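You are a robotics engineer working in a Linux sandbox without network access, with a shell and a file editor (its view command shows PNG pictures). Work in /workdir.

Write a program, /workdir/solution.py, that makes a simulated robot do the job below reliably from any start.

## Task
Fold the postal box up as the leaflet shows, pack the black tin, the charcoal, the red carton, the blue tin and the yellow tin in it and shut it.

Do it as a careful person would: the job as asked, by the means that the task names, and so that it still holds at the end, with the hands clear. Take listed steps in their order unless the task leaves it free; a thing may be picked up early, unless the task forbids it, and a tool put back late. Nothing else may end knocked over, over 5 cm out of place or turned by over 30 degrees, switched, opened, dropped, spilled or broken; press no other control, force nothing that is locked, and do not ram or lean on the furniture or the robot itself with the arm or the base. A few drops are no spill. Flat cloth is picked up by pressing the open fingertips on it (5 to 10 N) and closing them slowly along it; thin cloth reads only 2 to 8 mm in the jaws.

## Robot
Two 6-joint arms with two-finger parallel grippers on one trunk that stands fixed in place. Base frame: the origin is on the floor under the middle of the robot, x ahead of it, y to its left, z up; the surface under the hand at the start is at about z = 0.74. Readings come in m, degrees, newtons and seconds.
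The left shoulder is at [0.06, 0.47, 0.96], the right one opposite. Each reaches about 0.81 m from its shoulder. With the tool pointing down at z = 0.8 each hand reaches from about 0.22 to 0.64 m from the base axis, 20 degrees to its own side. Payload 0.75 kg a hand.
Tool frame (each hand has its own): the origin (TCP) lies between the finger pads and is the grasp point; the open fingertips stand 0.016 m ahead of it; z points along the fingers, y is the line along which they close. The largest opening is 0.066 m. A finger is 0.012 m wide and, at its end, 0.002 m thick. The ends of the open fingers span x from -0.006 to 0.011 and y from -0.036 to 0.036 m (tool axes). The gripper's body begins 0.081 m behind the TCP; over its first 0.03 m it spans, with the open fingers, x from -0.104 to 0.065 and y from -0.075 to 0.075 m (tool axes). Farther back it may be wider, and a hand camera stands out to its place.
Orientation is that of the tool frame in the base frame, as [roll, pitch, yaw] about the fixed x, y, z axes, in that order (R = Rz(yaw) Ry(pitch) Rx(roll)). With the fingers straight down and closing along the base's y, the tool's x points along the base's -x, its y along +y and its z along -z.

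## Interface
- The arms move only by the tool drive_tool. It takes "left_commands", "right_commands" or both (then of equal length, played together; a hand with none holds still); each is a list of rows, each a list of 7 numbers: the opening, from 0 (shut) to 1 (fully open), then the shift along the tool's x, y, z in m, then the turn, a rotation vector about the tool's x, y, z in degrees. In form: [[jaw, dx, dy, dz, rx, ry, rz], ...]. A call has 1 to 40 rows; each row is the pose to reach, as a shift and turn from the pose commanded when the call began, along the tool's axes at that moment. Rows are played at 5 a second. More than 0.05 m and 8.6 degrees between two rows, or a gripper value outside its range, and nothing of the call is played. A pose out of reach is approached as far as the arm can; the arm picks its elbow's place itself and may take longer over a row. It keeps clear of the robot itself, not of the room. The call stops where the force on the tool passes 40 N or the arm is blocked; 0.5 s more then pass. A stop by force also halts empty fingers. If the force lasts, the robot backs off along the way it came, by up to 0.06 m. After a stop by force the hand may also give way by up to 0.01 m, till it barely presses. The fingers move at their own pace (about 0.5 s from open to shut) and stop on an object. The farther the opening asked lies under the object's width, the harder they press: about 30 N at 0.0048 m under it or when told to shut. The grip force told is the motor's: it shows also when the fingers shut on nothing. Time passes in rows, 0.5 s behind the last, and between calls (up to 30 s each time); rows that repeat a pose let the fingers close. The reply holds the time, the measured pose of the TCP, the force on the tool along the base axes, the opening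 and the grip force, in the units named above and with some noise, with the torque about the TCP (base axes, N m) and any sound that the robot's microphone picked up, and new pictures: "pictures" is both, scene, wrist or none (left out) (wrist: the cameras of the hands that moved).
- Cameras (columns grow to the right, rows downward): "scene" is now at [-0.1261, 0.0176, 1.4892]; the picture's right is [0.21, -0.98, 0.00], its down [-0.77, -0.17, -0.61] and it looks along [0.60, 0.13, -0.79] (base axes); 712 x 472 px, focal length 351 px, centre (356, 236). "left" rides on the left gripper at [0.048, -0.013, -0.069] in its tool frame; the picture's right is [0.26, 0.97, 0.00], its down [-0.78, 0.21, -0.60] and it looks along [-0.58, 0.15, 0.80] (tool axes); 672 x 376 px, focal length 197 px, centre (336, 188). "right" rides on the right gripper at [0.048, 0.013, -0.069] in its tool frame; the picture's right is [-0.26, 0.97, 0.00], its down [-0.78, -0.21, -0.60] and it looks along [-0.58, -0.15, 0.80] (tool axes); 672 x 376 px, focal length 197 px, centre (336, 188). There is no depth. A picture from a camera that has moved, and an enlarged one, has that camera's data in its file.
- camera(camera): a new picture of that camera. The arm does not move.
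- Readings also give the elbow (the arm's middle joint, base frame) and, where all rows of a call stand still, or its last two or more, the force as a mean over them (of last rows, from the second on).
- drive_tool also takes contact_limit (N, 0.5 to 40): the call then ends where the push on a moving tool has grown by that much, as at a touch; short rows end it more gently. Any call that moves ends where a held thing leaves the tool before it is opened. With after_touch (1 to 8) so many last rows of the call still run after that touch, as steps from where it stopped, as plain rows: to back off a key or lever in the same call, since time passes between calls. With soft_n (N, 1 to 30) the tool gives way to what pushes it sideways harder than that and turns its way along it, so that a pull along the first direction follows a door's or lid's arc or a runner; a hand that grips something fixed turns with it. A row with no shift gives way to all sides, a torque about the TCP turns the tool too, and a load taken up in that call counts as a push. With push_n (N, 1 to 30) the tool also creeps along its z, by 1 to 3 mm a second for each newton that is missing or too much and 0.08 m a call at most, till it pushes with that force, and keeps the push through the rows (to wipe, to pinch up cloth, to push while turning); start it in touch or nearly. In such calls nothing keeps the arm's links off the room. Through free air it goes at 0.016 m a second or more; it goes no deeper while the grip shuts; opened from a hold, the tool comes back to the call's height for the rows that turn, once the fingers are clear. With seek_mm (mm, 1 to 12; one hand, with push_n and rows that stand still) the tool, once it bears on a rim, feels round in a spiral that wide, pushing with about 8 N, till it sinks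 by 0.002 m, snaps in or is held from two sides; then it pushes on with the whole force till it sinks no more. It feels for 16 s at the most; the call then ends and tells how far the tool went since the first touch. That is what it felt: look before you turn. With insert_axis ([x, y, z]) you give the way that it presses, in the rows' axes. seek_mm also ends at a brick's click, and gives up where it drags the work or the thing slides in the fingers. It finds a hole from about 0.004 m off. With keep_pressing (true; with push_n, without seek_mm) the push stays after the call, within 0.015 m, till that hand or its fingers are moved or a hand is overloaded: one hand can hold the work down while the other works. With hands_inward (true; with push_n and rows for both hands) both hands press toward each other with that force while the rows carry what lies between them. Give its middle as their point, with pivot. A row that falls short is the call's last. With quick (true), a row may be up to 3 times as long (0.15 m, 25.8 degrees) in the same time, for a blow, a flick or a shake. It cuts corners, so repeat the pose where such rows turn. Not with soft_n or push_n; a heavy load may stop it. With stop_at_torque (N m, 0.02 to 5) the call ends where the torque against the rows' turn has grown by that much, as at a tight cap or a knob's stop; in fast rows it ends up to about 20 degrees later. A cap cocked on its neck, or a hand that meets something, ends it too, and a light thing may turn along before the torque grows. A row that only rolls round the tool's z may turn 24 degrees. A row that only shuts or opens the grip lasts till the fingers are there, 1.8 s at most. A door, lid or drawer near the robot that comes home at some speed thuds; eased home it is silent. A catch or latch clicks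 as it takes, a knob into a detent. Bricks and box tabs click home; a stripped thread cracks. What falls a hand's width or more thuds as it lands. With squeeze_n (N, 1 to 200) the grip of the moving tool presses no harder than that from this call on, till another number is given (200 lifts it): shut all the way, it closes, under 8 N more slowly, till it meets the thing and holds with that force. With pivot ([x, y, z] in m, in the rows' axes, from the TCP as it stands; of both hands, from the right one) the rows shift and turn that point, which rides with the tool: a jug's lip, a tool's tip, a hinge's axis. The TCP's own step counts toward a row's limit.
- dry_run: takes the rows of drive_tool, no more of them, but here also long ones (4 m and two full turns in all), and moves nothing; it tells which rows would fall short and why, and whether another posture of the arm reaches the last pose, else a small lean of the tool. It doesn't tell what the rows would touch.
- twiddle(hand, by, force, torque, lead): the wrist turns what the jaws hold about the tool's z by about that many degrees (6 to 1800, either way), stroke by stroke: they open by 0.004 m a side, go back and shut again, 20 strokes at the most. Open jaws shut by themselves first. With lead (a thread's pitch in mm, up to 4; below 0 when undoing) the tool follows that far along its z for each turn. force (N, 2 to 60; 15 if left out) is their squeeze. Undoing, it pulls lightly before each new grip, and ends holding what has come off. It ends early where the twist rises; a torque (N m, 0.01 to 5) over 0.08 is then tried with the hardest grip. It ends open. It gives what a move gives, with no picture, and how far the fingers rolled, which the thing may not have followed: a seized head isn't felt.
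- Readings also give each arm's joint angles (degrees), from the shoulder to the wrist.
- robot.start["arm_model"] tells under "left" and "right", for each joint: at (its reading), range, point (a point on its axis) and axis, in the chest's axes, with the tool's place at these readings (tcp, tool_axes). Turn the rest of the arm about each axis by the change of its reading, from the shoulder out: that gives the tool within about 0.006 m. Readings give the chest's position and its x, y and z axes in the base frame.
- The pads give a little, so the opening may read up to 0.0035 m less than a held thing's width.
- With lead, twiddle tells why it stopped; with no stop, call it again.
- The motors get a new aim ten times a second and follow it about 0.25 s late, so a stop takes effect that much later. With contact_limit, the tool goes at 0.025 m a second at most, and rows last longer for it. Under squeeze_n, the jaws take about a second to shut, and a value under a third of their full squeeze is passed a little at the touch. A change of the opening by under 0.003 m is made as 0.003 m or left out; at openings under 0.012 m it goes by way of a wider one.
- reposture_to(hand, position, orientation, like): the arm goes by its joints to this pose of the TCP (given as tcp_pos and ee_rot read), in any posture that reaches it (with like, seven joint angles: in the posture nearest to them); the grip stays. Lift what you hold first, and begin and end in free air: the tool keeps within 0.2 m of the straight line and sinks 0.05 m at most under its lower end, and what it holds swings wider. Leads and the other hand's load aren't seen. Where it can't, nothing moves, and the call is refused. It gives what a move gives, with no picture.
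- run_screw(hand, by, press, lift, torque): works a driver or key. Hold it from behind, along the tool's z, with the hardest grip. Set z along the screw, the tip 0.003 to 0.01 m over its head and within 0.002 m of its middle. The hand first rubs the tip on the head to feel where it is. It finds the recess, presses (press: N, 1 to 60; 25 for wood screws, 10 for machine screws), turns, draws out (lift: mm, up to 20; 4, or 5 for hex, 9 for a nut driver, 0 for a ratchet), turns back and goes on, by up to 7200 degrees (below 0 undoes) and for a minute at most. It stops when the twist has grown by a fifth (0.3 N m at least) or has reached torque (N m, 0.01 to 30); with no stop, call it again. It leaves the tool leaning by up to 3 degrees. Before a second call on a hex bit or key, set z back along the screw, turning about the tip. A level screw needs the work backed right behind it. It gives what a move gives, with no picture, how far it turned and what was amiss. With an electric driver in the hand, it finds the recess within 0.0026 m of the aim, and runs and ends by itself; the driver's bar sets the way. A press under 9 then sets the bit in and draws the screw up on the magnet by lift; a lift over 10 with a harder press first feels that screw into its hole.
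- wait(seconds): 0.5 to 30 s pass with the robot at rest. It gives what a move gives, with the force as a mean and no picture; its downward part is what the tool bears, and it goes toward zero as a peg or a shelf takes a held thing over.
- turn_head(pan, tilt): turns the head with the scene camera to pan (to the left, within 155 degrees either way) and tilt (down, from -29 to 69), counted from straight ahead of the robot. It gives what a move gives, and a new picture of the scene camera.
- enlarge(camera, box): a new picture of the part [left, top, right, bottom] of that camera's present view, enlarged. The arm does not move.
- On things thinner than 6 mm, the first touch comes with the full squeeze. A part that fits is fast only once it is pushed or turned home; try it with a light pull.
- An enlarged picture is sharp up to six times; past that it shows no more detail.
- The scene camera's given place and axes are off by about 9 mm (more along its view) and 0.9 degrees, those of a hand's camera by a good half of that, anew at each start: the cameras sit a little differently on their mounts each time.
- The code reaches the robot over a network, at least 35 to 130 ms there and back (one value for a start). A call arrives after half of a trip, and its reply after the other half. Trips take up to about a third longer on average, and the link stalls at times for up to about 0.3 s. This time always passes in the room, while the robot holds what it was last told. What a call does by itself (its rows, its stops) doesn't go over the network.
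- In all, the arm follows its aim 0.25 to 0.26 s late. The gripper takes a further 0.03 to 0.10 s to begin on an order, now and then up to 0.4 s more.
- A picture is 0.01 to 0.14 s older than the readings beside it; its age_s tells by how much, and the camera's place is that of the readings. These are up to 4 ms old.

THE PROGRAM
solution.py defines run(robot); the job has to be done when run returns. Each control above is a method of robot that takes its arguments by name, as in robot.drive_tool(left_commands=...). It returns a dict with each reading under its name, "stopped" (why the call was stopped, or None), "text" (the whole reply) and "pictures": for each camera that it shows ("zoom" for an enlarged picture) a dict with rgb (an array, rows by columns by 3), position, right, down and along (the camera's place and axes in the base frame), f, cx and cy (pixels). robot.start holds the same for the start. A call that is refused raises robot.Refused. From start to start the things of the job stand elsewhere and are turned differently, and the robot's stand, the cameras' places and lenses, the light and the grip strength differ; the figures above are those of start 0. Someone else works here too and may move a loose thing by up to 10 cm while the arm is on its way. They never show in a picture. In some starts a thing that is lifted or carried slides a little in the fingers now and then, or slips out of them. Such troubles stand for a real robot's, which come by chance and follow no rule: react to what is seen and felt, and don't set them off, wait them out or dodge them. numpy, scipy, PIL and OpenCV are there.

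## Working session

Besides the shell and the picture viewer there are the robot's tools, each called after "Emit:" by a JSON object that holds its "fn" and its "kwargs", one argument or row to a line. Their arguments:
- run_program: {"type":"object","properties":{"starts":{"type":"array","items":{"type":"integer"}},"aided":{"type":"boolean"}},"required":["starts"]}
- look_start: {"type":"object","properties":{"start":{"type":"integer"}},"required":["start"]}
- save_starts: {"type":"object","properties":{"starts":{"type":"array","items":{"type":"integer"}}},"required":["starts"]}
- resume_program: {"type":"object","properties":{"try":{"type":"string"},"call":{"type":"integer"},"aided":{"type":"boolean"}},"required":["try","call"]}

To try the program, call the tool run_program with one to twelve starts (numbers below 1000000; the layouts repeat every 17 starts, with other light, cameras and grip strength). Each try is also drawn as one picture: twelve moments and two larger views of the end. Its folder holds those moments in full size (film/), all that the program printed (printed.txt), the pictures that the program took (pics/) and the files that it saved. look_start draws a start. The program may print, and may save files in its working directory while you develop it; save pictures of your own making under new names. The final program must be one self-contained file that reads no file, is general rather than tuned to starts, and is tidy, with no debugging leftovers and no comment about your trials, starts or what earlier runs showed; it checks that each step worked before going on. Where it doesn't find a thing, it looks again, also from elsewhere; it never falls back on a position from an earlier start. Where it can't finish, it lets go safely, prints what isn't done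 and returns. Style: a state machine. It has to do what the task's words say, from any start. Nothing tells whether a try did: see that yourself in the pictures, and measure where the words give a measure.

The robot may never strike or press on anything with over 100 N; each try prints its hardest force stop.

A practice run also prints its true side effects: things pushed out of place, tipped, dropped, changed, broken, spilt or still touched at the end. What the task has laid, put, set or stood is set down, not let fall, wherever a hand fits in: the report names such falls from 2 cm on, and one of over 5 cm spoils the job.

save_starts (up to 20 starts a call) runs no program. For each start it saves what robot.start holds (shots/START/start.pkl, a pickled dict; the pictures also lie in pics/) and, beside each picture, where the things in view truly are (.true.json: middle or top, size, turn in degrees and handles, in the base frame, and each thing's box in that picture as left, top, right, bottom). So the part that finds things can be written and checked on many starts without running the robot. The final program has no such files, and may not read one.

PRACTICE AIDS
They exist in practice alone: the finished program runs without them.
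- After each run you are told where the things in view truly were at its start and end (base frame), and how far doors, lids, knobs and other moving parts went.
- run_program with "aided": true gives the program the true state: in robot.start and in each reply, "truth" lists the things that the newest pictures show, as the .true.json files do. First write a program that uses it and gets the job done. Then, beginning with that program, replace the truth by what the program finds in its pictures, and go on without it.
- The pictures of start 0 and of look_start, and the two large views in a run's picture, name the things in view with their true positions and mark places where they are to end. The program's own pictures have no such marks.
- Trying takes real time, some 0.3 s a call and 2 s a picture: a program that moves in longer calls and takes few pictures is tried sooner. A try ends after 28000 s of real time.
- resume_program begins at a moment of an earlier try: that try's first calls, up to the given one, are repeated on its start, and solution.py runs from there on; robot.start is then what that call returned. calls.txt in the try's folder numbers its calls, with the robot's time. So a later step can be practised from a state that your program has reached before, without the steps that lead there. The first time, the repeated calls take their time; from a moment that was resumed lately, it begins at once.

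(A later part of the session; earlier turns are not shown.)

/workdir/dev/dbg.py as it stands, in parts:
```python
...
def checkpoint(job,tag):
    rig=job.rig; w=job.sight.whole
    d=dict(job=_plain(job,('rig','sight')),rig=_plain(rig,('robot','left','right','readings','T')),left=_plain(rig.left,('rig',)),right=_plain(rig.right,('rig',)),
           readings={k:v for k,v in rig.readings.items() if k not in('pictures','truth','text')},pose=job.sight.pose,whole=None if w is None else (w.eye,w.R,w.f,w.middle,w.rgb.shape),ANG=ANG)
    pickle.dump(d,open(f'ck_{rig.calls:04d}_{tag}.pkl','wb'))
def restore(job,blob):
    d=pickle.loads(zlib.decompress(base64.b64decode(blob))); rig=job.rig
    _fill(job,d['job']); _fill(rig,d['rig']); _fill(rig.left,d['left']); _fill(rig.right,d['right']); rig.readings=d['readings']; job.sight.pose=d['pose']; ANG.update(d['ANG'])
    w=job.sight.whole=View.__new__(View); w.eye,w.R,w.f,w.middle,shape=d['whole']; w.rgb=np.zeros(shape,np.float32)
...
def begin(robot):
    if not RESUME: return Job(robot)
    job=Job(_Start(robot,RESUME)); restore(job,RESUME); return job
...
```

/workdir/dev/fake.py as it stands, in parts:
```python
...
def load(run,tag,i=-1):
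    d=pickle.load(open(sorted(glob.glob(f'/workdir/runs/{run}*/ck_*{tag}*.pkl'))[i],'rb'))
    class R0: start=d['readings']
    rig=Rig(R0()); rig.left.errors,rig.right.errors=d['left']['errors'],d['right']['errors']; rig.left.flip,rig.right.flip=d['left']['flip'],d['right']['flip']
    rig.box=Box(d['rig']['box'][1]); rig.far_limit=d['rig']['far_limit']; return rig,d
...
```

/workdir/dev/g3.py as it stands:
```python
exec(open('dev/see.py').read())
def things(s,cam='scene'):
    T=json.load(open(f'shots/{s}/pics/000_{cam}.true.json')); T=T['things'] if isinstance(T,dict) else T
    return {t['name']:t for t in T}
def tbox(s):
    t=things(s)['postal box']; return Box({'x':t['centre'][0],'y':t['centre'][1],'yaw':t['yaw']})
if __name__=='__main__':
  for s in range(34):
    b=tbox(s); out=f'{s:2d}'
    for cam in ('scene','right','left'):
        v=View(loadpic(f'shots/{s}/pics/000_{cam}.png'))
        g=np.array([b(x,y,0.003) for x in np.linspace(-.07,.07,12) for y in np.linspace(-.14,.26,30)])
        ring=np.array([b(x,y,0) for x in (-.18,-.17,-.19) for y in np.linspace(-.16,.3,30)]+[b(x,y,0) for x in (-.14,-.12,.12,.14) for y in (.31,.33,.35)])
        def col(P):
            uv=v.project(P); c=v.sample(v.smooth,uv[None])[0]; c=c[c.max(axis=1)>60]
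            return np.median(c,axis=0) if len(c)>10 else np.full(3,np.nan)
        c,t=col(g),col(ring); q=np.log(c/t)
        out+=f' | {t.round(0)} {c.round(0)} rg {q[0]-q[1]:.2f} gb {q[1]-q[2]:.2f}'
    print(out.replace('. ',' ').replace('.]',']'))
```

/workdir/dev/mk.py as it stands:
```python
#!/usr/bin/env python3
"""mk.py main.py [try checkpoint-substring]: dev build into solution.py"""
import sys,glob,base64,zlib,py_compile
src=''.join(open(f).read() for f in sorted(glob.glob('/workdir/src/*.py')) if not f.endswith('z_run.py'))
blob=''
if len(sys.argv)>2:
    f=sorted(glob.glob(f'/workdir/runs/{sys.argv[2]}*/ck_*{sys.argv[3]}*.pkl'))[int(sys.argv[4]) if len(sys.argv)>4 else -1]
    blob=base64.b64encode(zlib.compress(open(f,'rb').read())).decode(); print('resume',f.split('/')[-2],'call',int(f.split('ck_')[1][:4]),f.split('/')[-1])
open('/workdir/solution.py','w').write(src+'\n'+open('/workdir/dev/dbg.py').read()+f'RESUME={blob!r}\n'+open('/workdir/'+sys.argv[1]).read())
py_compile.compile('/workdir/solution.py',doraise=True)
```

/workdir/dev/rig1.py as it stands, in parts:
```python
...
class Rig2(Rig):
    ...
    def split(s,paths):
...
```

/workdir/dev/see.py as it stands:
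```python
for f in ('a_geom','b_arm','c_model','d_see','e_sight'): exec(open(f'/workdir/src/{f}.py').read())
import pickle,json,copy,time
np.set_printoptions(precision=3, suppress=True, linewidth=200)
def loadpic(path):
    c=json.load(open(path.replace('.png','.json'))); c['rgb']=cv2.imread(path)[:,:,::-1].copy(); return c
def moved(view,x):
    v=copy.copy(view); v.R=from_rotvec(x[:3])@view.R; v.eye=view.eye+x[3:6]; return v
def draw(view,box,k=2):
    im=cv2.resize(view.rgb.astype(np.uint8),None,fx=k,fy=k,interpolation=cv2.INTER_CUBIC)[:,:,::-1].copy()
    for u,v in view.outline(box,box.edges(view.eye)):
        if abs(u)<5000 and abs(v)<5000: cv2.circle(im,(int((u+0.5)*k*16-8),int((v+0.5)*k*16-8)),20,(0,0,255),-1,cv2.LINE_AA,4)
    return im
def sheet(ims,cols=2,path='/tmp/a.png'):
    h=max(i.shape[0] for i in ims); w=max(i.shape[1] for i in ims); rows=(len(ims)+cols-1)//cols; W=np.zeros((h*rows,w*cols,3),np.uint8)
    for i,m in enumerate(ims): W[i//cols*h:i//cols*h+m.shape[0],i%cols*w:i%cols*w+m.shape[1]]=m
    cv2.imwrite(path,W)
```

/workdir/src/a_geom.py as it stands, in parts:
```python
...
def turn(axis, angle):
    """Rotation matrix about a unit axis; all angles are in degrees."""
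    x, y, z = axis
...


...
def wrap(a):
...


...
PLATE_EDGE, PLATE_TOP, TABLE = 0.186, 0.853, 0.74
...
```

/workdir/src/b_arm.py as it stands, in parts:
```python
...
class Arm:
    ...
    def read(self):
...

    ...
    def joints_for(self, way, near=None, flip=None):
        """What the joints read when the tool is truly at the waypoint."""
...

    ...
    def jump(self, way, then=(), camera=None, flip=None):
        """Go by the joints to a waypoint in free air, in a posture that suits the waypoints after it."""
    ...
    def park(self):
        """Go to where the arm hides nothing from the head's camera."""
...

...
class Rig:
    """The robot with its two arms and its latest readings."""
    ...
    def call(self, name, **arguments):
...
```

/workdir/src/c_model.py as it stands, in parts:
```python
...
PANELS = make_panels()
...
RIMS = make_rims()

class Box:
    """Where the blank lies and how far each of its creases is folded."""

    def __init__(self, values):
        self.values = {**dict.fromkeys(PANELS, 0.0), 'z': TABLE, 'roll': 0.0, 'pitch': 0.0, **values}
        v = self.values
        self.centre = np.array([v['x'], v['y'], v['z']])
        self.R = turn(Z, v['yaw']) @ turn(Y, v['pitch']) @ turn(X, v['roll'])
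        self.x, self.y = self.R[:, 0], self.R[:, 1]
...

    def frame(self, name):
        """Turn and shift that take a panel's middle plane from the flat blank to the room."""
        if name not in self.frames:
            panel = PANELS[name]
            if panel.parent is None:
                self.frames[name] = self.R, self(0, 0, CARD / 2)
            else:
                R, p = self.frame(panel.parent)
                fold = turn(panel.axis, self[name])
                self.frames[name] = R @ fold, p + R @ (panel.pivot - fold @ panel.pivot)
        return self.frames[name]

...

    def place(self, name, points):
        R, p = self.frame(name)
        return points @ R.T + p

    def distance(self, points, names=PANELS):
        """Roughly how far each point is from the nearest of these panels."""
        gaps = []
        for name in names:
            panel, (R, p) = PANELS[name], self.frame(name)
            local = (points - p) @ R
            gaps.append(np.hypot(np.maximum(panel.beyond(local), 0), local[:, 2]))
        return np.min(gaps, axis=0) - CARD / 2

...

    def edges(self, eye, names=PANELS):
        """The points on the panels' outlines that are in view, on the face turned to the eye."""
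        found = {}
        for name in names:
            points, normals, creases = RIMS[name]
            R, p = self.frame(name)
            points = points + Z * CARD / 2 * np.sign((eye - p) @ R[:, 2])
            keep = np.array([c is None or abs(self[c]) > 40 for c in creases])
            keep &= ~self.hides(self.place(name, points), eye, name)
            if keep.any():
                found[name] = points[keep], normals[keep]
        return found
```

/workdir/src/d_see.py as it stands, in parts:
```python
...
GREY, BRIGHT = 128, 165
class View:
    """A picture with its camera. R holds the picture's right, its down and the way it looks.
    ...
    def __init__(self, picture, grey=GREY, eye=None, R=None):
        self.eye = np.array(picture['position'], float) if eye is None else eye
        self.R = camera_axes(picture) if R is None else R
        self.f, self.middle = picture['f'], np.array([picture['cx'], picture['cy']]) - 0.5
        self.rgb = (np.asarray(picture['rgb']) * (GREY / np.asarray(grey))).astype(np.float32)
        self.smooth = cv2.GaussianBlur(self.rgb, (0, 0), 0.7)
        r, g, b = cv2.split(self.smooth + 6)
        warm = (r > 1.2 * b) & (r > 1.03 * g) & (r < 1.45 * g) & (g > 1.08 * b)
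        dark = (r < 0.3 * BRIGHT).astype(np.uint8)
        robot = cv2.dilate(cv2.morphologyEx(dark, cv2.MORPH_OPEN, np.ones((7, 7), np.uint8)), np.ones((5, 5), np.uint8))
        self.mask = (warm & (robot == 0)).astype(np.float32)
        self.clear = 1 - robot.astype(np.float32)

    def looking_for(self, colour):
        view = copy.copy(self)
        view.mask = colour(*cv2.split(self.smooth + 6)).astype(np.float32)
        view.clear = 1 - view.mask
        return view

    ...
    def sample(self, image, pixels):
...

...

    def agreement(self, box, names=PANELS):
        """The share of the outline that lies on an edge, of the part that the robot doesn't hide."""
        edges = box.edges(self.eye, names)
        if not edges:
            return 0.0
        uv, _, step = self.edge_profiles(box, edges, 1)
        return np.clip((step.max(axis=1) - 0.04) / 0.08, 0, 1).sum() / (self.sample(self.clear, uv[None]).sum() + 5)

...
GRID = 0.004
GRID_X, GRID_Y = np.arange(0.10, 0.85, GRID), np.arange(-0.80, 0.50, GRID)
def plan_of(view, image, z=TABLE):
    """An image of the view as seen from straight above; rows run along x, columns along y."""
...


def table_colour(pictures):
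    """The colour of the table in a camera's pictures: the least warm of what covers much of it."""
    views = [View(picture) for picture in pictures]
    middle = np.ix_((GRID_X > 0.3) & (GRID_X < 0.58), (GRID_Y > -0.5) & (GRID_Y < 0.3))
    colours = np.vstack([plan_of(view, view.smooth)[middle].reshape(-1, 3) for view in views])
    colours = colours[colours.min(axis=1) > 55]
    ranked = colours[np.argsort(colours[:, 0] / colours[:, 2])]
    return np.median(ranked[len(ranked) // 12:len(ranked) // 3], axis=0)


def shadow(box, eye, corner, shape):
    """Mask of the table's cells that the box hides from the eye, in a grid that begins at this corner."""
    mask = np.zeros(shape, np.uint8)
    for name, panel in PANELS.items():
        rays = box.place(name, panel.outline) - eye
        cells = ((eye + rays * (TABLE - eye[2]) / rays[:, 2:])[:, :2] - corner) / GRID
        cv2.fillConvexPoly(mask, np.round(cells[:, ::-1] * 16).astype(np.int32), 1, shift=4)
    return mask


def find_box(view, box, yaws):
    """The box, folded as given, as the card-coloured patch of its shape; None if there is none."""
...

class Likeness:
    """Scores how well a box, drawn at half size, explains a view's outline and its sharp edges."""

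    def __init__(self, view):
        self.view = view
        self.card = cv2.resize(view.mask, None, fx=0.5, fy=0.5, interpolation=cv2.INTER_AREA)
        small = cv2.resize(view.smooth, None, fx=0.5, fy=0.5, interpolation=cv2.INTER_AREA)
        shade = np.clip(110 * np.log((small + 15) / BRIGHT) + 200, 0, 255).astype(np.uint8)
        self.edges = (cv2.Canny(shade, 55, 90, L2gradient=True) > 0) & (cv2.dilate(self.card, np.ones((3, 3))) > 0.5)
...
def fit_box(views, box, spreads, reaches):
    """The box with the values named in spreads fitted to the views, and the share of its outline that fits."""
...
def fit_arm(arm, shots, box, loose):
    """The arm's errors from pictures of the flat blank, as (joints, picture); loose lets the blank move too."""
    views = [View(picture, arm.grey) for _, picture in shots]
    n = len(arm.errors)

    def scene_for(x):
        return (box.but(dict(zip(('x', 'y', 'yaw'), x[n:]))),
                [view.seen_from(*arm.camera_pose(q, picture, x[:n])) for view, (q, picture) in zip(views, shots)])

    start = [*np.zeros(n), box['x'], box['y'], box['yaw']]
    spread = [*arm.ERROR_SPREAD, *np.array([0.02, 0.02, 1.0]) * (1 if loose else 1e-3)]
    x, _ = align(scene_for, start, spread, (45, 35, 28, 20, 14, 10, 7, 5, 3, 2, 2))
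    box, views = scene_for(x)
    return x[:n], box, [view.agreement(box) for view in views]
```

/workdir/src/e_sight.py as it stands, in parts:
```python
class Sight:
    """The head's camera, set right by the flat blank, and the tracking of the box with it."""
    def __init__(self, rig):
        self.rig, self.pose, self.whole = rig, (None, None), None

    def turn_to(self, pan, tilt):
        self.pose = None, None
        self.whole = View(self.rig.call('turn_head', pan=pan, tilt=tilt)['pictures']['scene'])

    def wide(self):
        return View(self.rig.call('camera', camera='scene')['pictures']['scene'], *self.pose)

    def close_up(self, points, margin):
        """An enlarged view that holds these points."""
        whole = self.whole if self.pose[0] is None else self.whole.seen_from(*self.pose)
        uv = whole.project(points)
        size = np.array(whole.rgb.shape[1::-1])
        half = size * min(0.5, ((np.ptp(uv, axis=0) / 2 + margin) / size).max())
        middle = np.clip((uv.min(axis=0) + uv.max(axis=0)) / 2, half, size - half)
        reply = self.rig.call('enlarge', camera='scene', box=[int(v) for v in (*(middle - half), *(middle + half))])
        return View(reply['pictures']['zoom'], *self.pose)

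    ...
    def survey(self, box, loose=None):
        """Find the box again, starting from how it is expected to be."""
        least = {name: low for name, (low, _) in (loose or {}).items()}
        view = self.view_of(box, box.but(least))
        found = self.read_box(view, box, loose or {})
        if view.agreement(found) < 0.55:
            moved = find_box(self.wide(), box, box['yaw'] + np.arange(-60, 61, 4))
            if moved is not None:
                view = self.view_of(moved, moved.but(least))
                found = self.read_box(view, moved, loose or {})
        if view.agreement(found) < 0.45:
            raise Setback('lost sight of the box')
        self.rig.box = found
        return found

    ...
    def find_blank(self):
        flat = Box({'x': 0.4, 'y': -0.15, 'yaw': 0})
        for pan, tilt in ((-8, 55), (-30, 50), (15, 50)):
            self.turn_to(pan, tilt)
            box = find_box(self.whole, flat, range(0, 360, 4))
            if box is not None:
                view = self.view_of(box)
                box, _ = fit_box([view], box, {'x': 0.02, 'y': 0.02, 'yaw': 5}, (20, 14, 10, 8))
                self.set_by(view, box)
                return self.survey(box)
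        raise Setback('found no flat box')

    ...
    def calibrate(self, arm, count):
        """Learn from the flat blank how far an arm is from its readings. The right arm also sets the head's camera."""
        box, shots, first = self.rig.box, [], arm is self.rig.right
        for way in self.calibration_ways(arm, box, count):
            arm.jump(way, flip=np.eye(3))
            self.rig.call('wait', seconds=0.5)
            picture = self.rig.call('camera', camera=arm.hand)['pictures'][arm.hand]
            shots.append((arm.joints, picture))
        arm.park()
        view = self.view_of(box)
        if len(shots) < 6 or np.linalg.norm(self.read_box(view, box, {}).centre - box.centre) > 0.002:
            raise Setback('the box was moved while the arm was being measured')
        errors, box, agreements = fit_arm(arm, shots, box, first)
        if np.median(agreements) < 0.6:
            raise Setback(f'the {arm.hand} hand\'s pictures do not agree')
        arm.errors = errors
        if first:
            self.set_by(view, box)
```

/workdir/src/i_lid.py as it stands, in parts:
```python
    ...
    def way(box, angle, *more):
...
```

View /tmp/a.png

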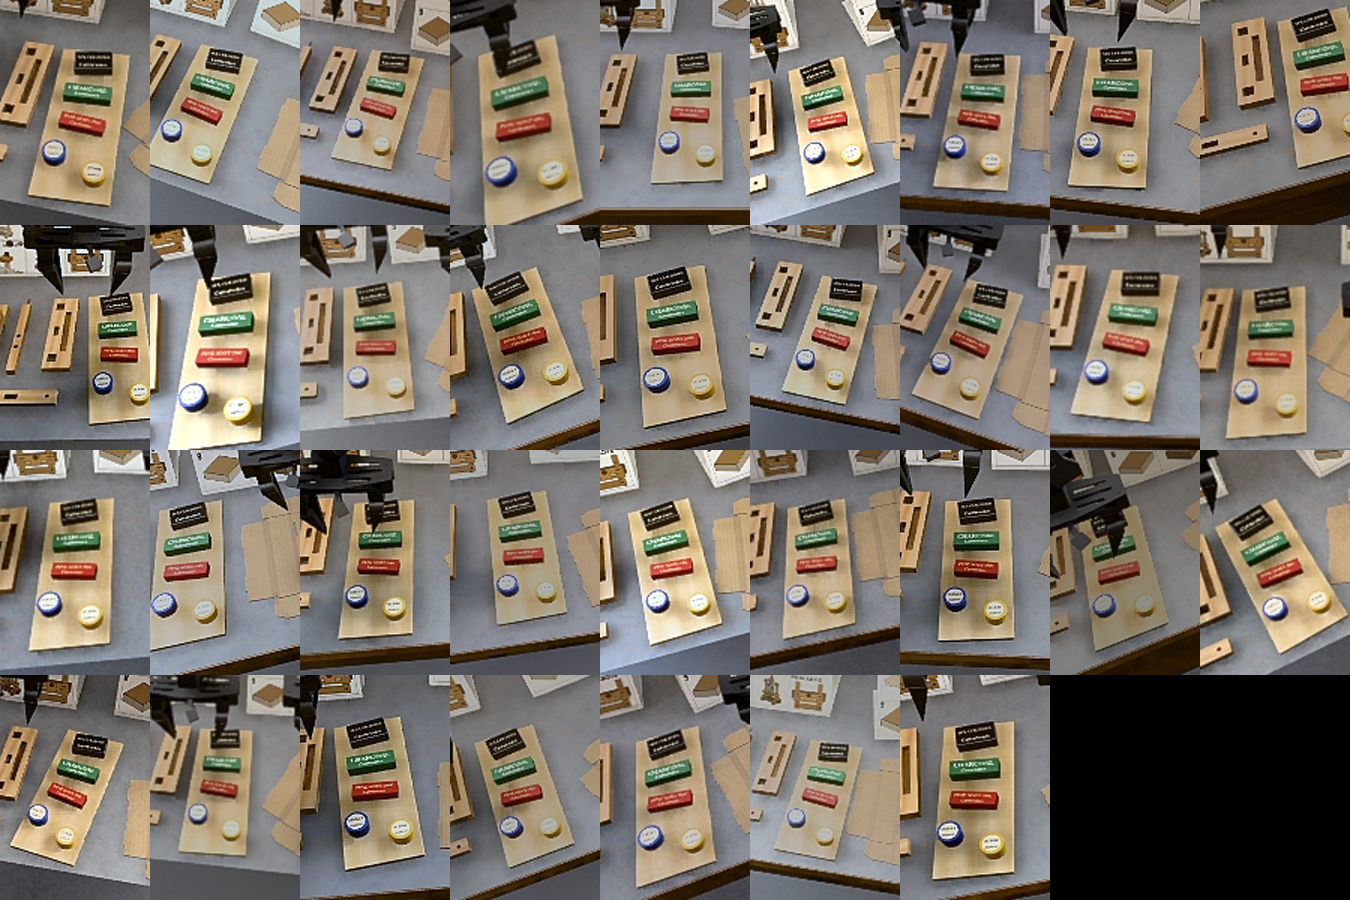

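```bash
cd /workdir && python3 - <<'E'
p='src/c_model.py'; s=open(p).read()
old=s[s.index('class Box:'):s.index('    def frame(self, name):')]
new='''class Thing:
    """Something on the table, described by named values: its place, its turn and, for the box, its creases."""

    def __init__(self, values):
        self.values = v = {'z': TABLE, 'roll': 0.0, **values}
        self.centre = np.array([v['x'], v['y'], v['z']])
        self.R = turn(Z, v['yaw']) @ turn(X, v['roll'])
        self.x, self.y = self.R[:, 0], self.R[:, 1]

    def __getitem__(self, name):
        return self.values[name]

    def __call__(self, x, y, z=0.0):
        return self.centre + self.R @ (x, y, z)

    def but(self, values):
        return type(self)({**self.values, **values})

    def local(self, points):
        return (points - self.centre) @ self.R

    def frame(self, name):
        return self.R, self.centre

    def place(self, name, points):
        R, p = self.frame(name)
        return points @ R.T + p


class Box(Thing):
    """Where the blank lies and how far each of its creases is folded."""

    def __init__(self, values):
        super().__init__({**dict.fromkeys(PANELS, 0.0), **values})
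        self.frames = {}

'''
s=s.replace(old,new)
s=s.replace('''    def place(self, name, points):
        R, p = self.frame(name)
        return points @ R.T + p

    def distance''','''    def pieces(self):
        return [self.place(name, panel.outline) for name, panel in PANELS.items()]

    def distance''')
s+='''

# Size across, along and up; place in the box; and the test that its colour passes.
Kind = namedtuple('Kind', 'size slot colour')
GOODS = {
    'black tin': Kind((0.046, 0.072, 0.020), (0.001, 0.030), lambda r, g, b: (r < 72) & (r < 1.6 * b + 5)),
    'charcoal': Kind((0.030, 0.085, 0.020), (-0.055, 0.025), lambda r, g, b: (g > 1.12 * r) & (g > 1.1 * b)),
    'red carton': Kind((0.026, 0.078, 0.018), (0.055, 0.028), lambda r, g, b: (r > 1.85 * g) & (r > 50)),
    'blue tin': Kind((0.04, 0.04, 0.021), (-0.008, -0.039), lambda r, g, b: (b > 1.2 * r) & (b > 1.2 * g)),
    'yellow tin': Kind((0.04, 0.04, 0.021), (0.047, -0.039), lambda r, g, b: (g > 1.65 * b) & (r < 1.42 * g) & (r > g)),
}
BOARD = 0.748


class Good(Thing):
    """One of the things to be packed; its y axis runs along it."""

    def __init__(self, values):
        super().__init__(values)
        self.name = values['name']
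        self.kind = GOODS[self.name]
        self.width, self.length, self.height = self.kind.size
        self.round = self.width == self.length

    def rim(self):
        """Points round its foot, and the outward normals there."""
        if self.round:
            normals = np.array([turn(Z, a) @ X for a in range(0, 360, 10)])
            return normals * self.width / 2, normals
        half = np.array([self.width, self.length, 0]) / 2
        rim = [((n + t * np.cross(Z, n)) * half, n) for n in (X, Y, -X, -Y) for t in np.linspace(-0.85, 0.85, 10)]
        return np.array(rim).transpose(1, 0, 2)

    def pieces(self):
        foot = self.rim()[0] if self.round else np.array([(x * self.width / 2, y * self.length / 2, 0)
                                                          for x in (-1, 1) for y in (-1, 1)])
        return [self.place(self.name, np.vstack([foot, foot + self.height * Z]))]

    def edges(self, eye):
        points, normals = self.rim()
        behind = ((self.local(eye) - points) * normals).sum(axis=1, keepdims=True) < 0
        return {self.name: (points + behind * self.height * Z, normals)}

    def distance(self, points):
        x, y, z = self.local(points).T
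        beside = (np.hypot(x, y) - self.width / 2 if self.round else
                  np.maximum(np.abs(x) - self.width / 2, np.abs(y) - self.length / 2))
        return np.maximum(beside, z - self.height)
'''
s=s.replace("def edges(self, eye, names=PANELS):","def edges(self, eye):").replace("""        for name in names:
            points, normals, creases = RIMS[name]""","""        for name, (points, normals, creases) in RIMS.items():""")
open(p,'w').write(s)

p='src/d_see.py'; s=open(p).read()
s=s.replace("def agreement(self, box, names=PANELS):","def agreement(self, box):").replace("box.edges(self.eye, names)","box.edges(self.eye)")
s=s.replace('''        view.mask = colour(*cv2.split(self.smooth + 6)).astype(np.float32)
        view.clear = 1 - view.mask
''','''        mask = cv2.morphologyEx(colour(*cv2.split(self.smooth + 6)).astype(np.uint8), cv2.MORPH_CLOSE, np.ones((3, 3)))
        for contour in cv2.findContours(mask, cv2.RETR_EXTERNAL, cv2.CHAIN_APPROX_SIMPLE)[0]:
            cv2.fillConvexPoly(mask, cv2.convexHull(contour), 1)
        view.mask, view.clear = mask.astype(np.float32), 1 - mask.astype(np.float32)
''')
s=s.replace("return np.clip((step.max(axis=1) - 0.04) / 0.08, 0, 1).sum() / (self.sample(self.clear, uv[None]).sum() + 5)",
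 "return np.clip((step.max(axis=1) - 0.04) / 0.08, 0, 1).sum() / (self.sample(self.free, uv[None]).sum() + 5)")
s=s.replace("        self.clear = 1 - robot.astype(np.float32)\n","        self.clear = self.free = 1 - robot.astype(np.float32)\n")
s=s.replace("view.mask, view.clear = mask.astype(np.float32), 1 - mask.astype(np.float32)","view.mask = mask.astype(np.float32)\n        view.clear, view.free = 1 - view.mask, np.ones_like(view.mask)")
s=s.replace("(GRID_X < 0.58), (GRID_Y","(GRID_X < 0.52), (GRID_Y").replace("colours[colours.min(axis=1) > 55]","colours[(colours.min(axis=1) > 55) & (colours.max(axis=1) < 245)]")
old=s[s.index('def shadow(box'):s.index('class Likeness')]
new='''def shadow(thing, eye, corner, shape):
    """Mask of the table's cells that a thing hides from the eye, in a grid that begins at this corner."""
    mask = np.zeros(shape, np.uint8)
    for points in thing.pieces():
        rays = points - eye
        cells = ((eye + rays * (TABLE - eye[2]) / rays[:, 2:])[:, :2] - corner) / GRID
        cv2.fillConvexPoly(mask, cv2.convexHull(np.round(cells[:, ::-1] * 16).astype(np.int32)), 1, shift=4)
    return mask


def find(view, thing, yaws, where=1.0):
    """The thing as the patch of its colour and shape, and how well that fits; `where` weights the table's cells."""
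    half, margin = (90, 13) if isinstance(thing, Box) else (22, 7)
    plan, best = cv2.copyMakeBorder(plan_of(view, view.mask), *[half] * 4, cv2.BORDER_CONSTANT), (-1, thing)
    for yaw in yaws:
        shape = shadow(thing.but({'yaw': yaw}), view.eye, thing.centre[:2] - half * GRID, (2 * half + 1,) * 2)
        ring = cv2.dilate(shape, np.ones((margin, margin), np.uint8)) - shape
        pattern = (shape / shape.sum() - 0.8 * ring / ring.sum()).astype(np.float32)
        _, score, _, (j, i) = cv2.minMaxLoc(cv2.matchTemplate(plan, pattern, cv2.TM_CCORR) * where)
        if score > best[0]:
            best = score, thing.but({'x': GRID_X[i], 'y': GRID_Y[j], 'yaw': yaw})
    return best


'''
s=s.replace(old,new)
open(p,'w').write(s)
E
cat > dev/g5.py <<'E'
__name__='x'; exec(open('dev/g3.py').read())
ims=[]
for s in (2,8,13):
    d=pickle.load(open(f'runs/067_start{s}/goods.pkl','rb')); vs=d['views']
    for k,p,e,R in vs: p.update(position=e,right=R[:,0],down=R[:,1],along=R[:,2])
    w=table_colour([vs[0][1]]); z=View(vs[1][1],w); off=Box(d['box']).centre-tbox(s).centre; off[2]=0
    wl=table_colour([x[1] for x in vs[2:]]); wr={k:View(p,wl) for k,p,e,R in vs[2:]}
    print(s,'box offset',off*1000)
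    for n in GOODS:
        v=z.looking_for(GOODS[n].colour); t=d['T'][n]
        g=Good({'name':n,'x':.4,'y':.1,'z':BOARD,'yaw':0}); sc,g=find(v,g,[0] if g.round else range(-90,90,10))
        g,sh=fit_box([v],g,{'x':.01,'y':.01,'yaw':8},(8,5,3,2,2))
        out=f"  {n:11s} score {sc:.2f} agree {v.agreement(g):.2f} err {(g.centre-t['centre'])[:2]*1000} {wrap(g['yaw']-t['yaw']-90):.1f}"
        if n in wr:
            u=wr[n].looking_for(GOODS[n].colour); h,sh=fit_box([u],g,{'x':.01,'y':.01,'yaw':8},(14,10,6,4,3,2))
            out+=f" | wrist {u.agreement(h):.2f} diff {(h.centre-g.centre)[:2]*1000} {h['yaw']-g['yaw']:.1f}"
        print(out)
E
python3 dev/g5.py
```

```text
2 box offset [-3.233 -9.105  0.   ]
  black tin   score 0.63 agree 0.16 err [ 3.876 -9.907] -2.7
  charcoal    score 0.88 agree 0.89 err [ -0.895 -11.863] -1.0 | wrist 0.82 diff [-0.172 -1.425] 0.0
  red carton  score 0.84 agree 0.89 err [ -0.395 -11.068] -1.4 | wrist 0.89 diff [-0.66  -1.466] 0.8
  blue tin    score 0.64 agree 0.44 err [ -0.439 -11.963] 1.0 | wrist 0.88 diff [ 0.528 -1.367] 0.0
  yellow tin  score 0.61 agree 0.23 err [ -5.512 -14.052] 1.0 | wrist 0.88 diff [5.852 1.655] 0.0
8 box offset [-4.62  -4.273  0.   ]
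  black tin   score 0.77 agree 0.20 err [-103.023  231.315] -97.4
  charcoal    score 0.93 agree 0.89 err [-3.311 -8.455] 0.1 | wrist 0.86 diff [0.701 2.466] 0.1
  red carton  score 0.86 agree 0.88 err [-3.395 -9.006] -1.9 | wrist 0.82 diff [1.024 1.726] 1.1
  blue tin    score 0.70 agree 0.57 err [-3.72  -8.362] 0.0 | wrist 0.78 diff [ 1.547 -1.417] 0.0
  yellow tin  score 0.79 agree 0.61 err [-3.73  -7.182] 0.0 | wrist 0.71 diff [ 2.014 -2.097] 0.0
13 box offset [-3.625 -5.148  0.   ]
  black tin   score 0.67 agree 0.56 err [15.717 -7.356] -0.4 | wrist 0.05 diff [-0.421  3.446] -0.7
  charcoal    score 0.92 agree 0.89 err [ -1.656 -11.129] -0.1 | wrist 0.70 diff [ 0.571 -0.285] 0.2
  red carton  score 0.83 agree 0.89 err [-1.368 -9.194] -2.0 | wrist 0.89 diff [ 0.219 -1.8  ] 1.4
  blue tin    score 0.71 agree 0.62 err [-1.473 -9.002] -1.0 | wrist 0.81 diff [ 1.093 -1.625] 0.0
  yellow tin  score 0.78 agree 0.66 err [-2.443 -8.332] -1.0 | wrist 0.66 diff [ 2.225 -2.071] 0.0
```

```bash
cd /workdir
python3 - <<'E'
p='src/e_sight.py'; s=open(p).read()
s=s.replace("self.rig, self.pose, self.whole = rig, (None, None), None","self.rig, self.pose, self.grey, self.whole = rig, (None, None), GREY, None")
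s=s.replace("""        self.pose = None, None
        self.whole = View(self.rig.call('turn_head', pan=pan, tilt=tilt)['pictures']['scene'])""","""        picture = self.rig.call('turn_head', pan=pan, tilt=tilt)['pictures']['scene']
        self.pose, self.grey = (None, None), table_colour([picture])
        self.whole = View(picture, self.grey)""")
s=s.replace("['scene'], *self.pose)","['scene'], self.grey, *self.pose)").replace("['zoom'], *self.pose)","['zoom'], self.grey, *self.pose)")
s=s.replace("""            moved = find_box(self.wide(), box, box['yaw'] + np.arange(-60, 61, 4))
            if moved is not None:""","""            score, moved = find(self.wide(), box, box['yaw'] + np.arange(-60, 61, 4))
            if score > 0.45:""")
s=s.replace("""            box = find_box(self.whole, flat, range(0, 360, 4))
            if box is not None:""","""            score, box = find(self.whole, flat, range(0, 360, 4))
            if score > 0.45:""")
s=s.replace("""            arm.jump(way, flip=np.eye(3))
            self.rig.call('wait'""","""            try:
                arm.jump(way, flip=np.eye(3))
            except Setback:
                print('REFUSED', way.p, way.R[:, 2], way.R[:, 0], arm.joints_for(way, None, np.eye(3)))
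                continue
            self.rig.call('wait'""")
s=s.replace("        errors, box, agreements = fit_arm(arm, shots, box, first)\n","        errors, box, agreements = fit_arm(arm, shots, box, first)\n        print('agree', np.round(agreements, 2))\n")
open(p,'w').write(s)
p='src/d_see.py'; s=open(p).read()
s=s.replace("    views = [View(picture, arm.grey) for _, picture in shots]\n","    grey = table_colour([picture for _, picture in shots])\n    views = [View(picture, grey) for _, picture in shots]\n")
open(p,'w').write(s)
p='dev/dbg.py'; s=open(p).read()
s=s.replace("pose=job.sight.pose,","pose=job.sight.pose,grey=job.sight.grey,").replace("job.sight.pose=d['pose'];","job.sight.pose=d['pose']; job.sight.grey=d.get('grey',np.array([145.,130,118]));")
s+='''
def guarded(fn):
    def run(robot):
        import traceback
        try: fn(robot)
        except Exception as e:
            print('FAILED',repr(e)[:300],[f'{f.name}:{f.lineno}' for f in traceback.extract_tb(e.__traceback__)[-5:]])
    return run
'''
open(p,'w').write(s)
E
cat > dev/m1.py <<'E'
class Job:
    def __init__(self,robot): self.rig=Rig(robot); self.sight=Sight(self.rig)
@guarded
def run(robot):
    job=begin(robot); rig,sight=job.rig,job.sight
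    rig.left.park(); rig.right.park(); sight.find_blank()
    sight.calibrate(rig.right,14); sight.survey(rig.box)
    sight.calibrate(rig.left,12); sight.survey(rig.box)
    checkpoint(job,'cal')
    data={'box':rig.box.values,'views':[],'grey':sight.grey}
    def keep(kind,v): data['views'].append((kind,dict(rgb=(v.rgb*sight.grey/GREY).round().astype(np.uint8),f=v.f,cx=v.middle[0]+.5,cy=v.middle[1]+.5),v.eye,v.R))
    keep('wide',sight.wide())
    keep('zoom',sight.close_up(np.array([(x,y,TABLE) for x in (0.22,0.66) for y in (-0.12,0.35)]),5))
    data['T']=dict(rig.T)
    pickle.dump(data,open('goods.pkl','wb'))
E
python3 dev/mk.py dev/m1.py; python3 - <<'E'
import json
for s in range(34):
    T=json.load(open(f'/workdir/shots/{s}/pics/000_scene.true.json')); T=T['things'] if isinstance(T,dict) else T
    T={t['name']:t for t in T}; t=T.get('charcoal')
    print(s,t and (t['centre'][:2],t['yaw']),end='; ')
E
```

```text
0 ([0.443, 0.153], -87.0); 1 ([0.45, 0.187], -90.0); 2 ([0.501, 0.197], -91.0); 3 ([0.471, 0.135], -91.0); 4 ([0.496, 0.107], -88.0); 5 ([0.455, 0.085], -88.0); 6 ([0.469, 0.147], -89.0); 7 ([0.475, 0.137], -86.0); 8 ([0.524, 0.057], -91.0); 9 ([0.454, 0.047], -86.0); 10 ([0.447, 0.13], -99.0); 11 ([0.442, 0.102], -88.0); 12 ([0.5, 0.149], -83.0); 13 ([0.477, 0.14], -90.0); 14 ([0.469, 0.133], -92.0); 15 ([0.476, 0.141], -92.0); 16 ([0.478, 0.142], -96.0); 17 ([0.443, 0.153], -87.0); 18 ([0.45, 0.187], -90.0); 19 ([0.501, 0.197], -91.0); 20 ([0.471, 0.135], -91.0); 21 ([0.496, 0.107], -88.0); 22 ([0.455, 0.085], -88.0); 23 ([0.469, 0.147], -89.0); 24 ([0.475, 0.137], -86.0); 25 ([0.524, 0.058], -91.0); 26 ([0.454, 0.047], -86.0); 27 ([0.447, 0.13], -99.0); 28 ([0.442, 0.102], -88.0); 29 ([0.5, 0.149], -83.0); 30 ([0.477, 0.14], -90.0); 31 ([0.469, 0.133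], -92.0); 32 ([0.476, 0.141], -92.0); 33 ([0.478, 0.142], -96.0); 
```

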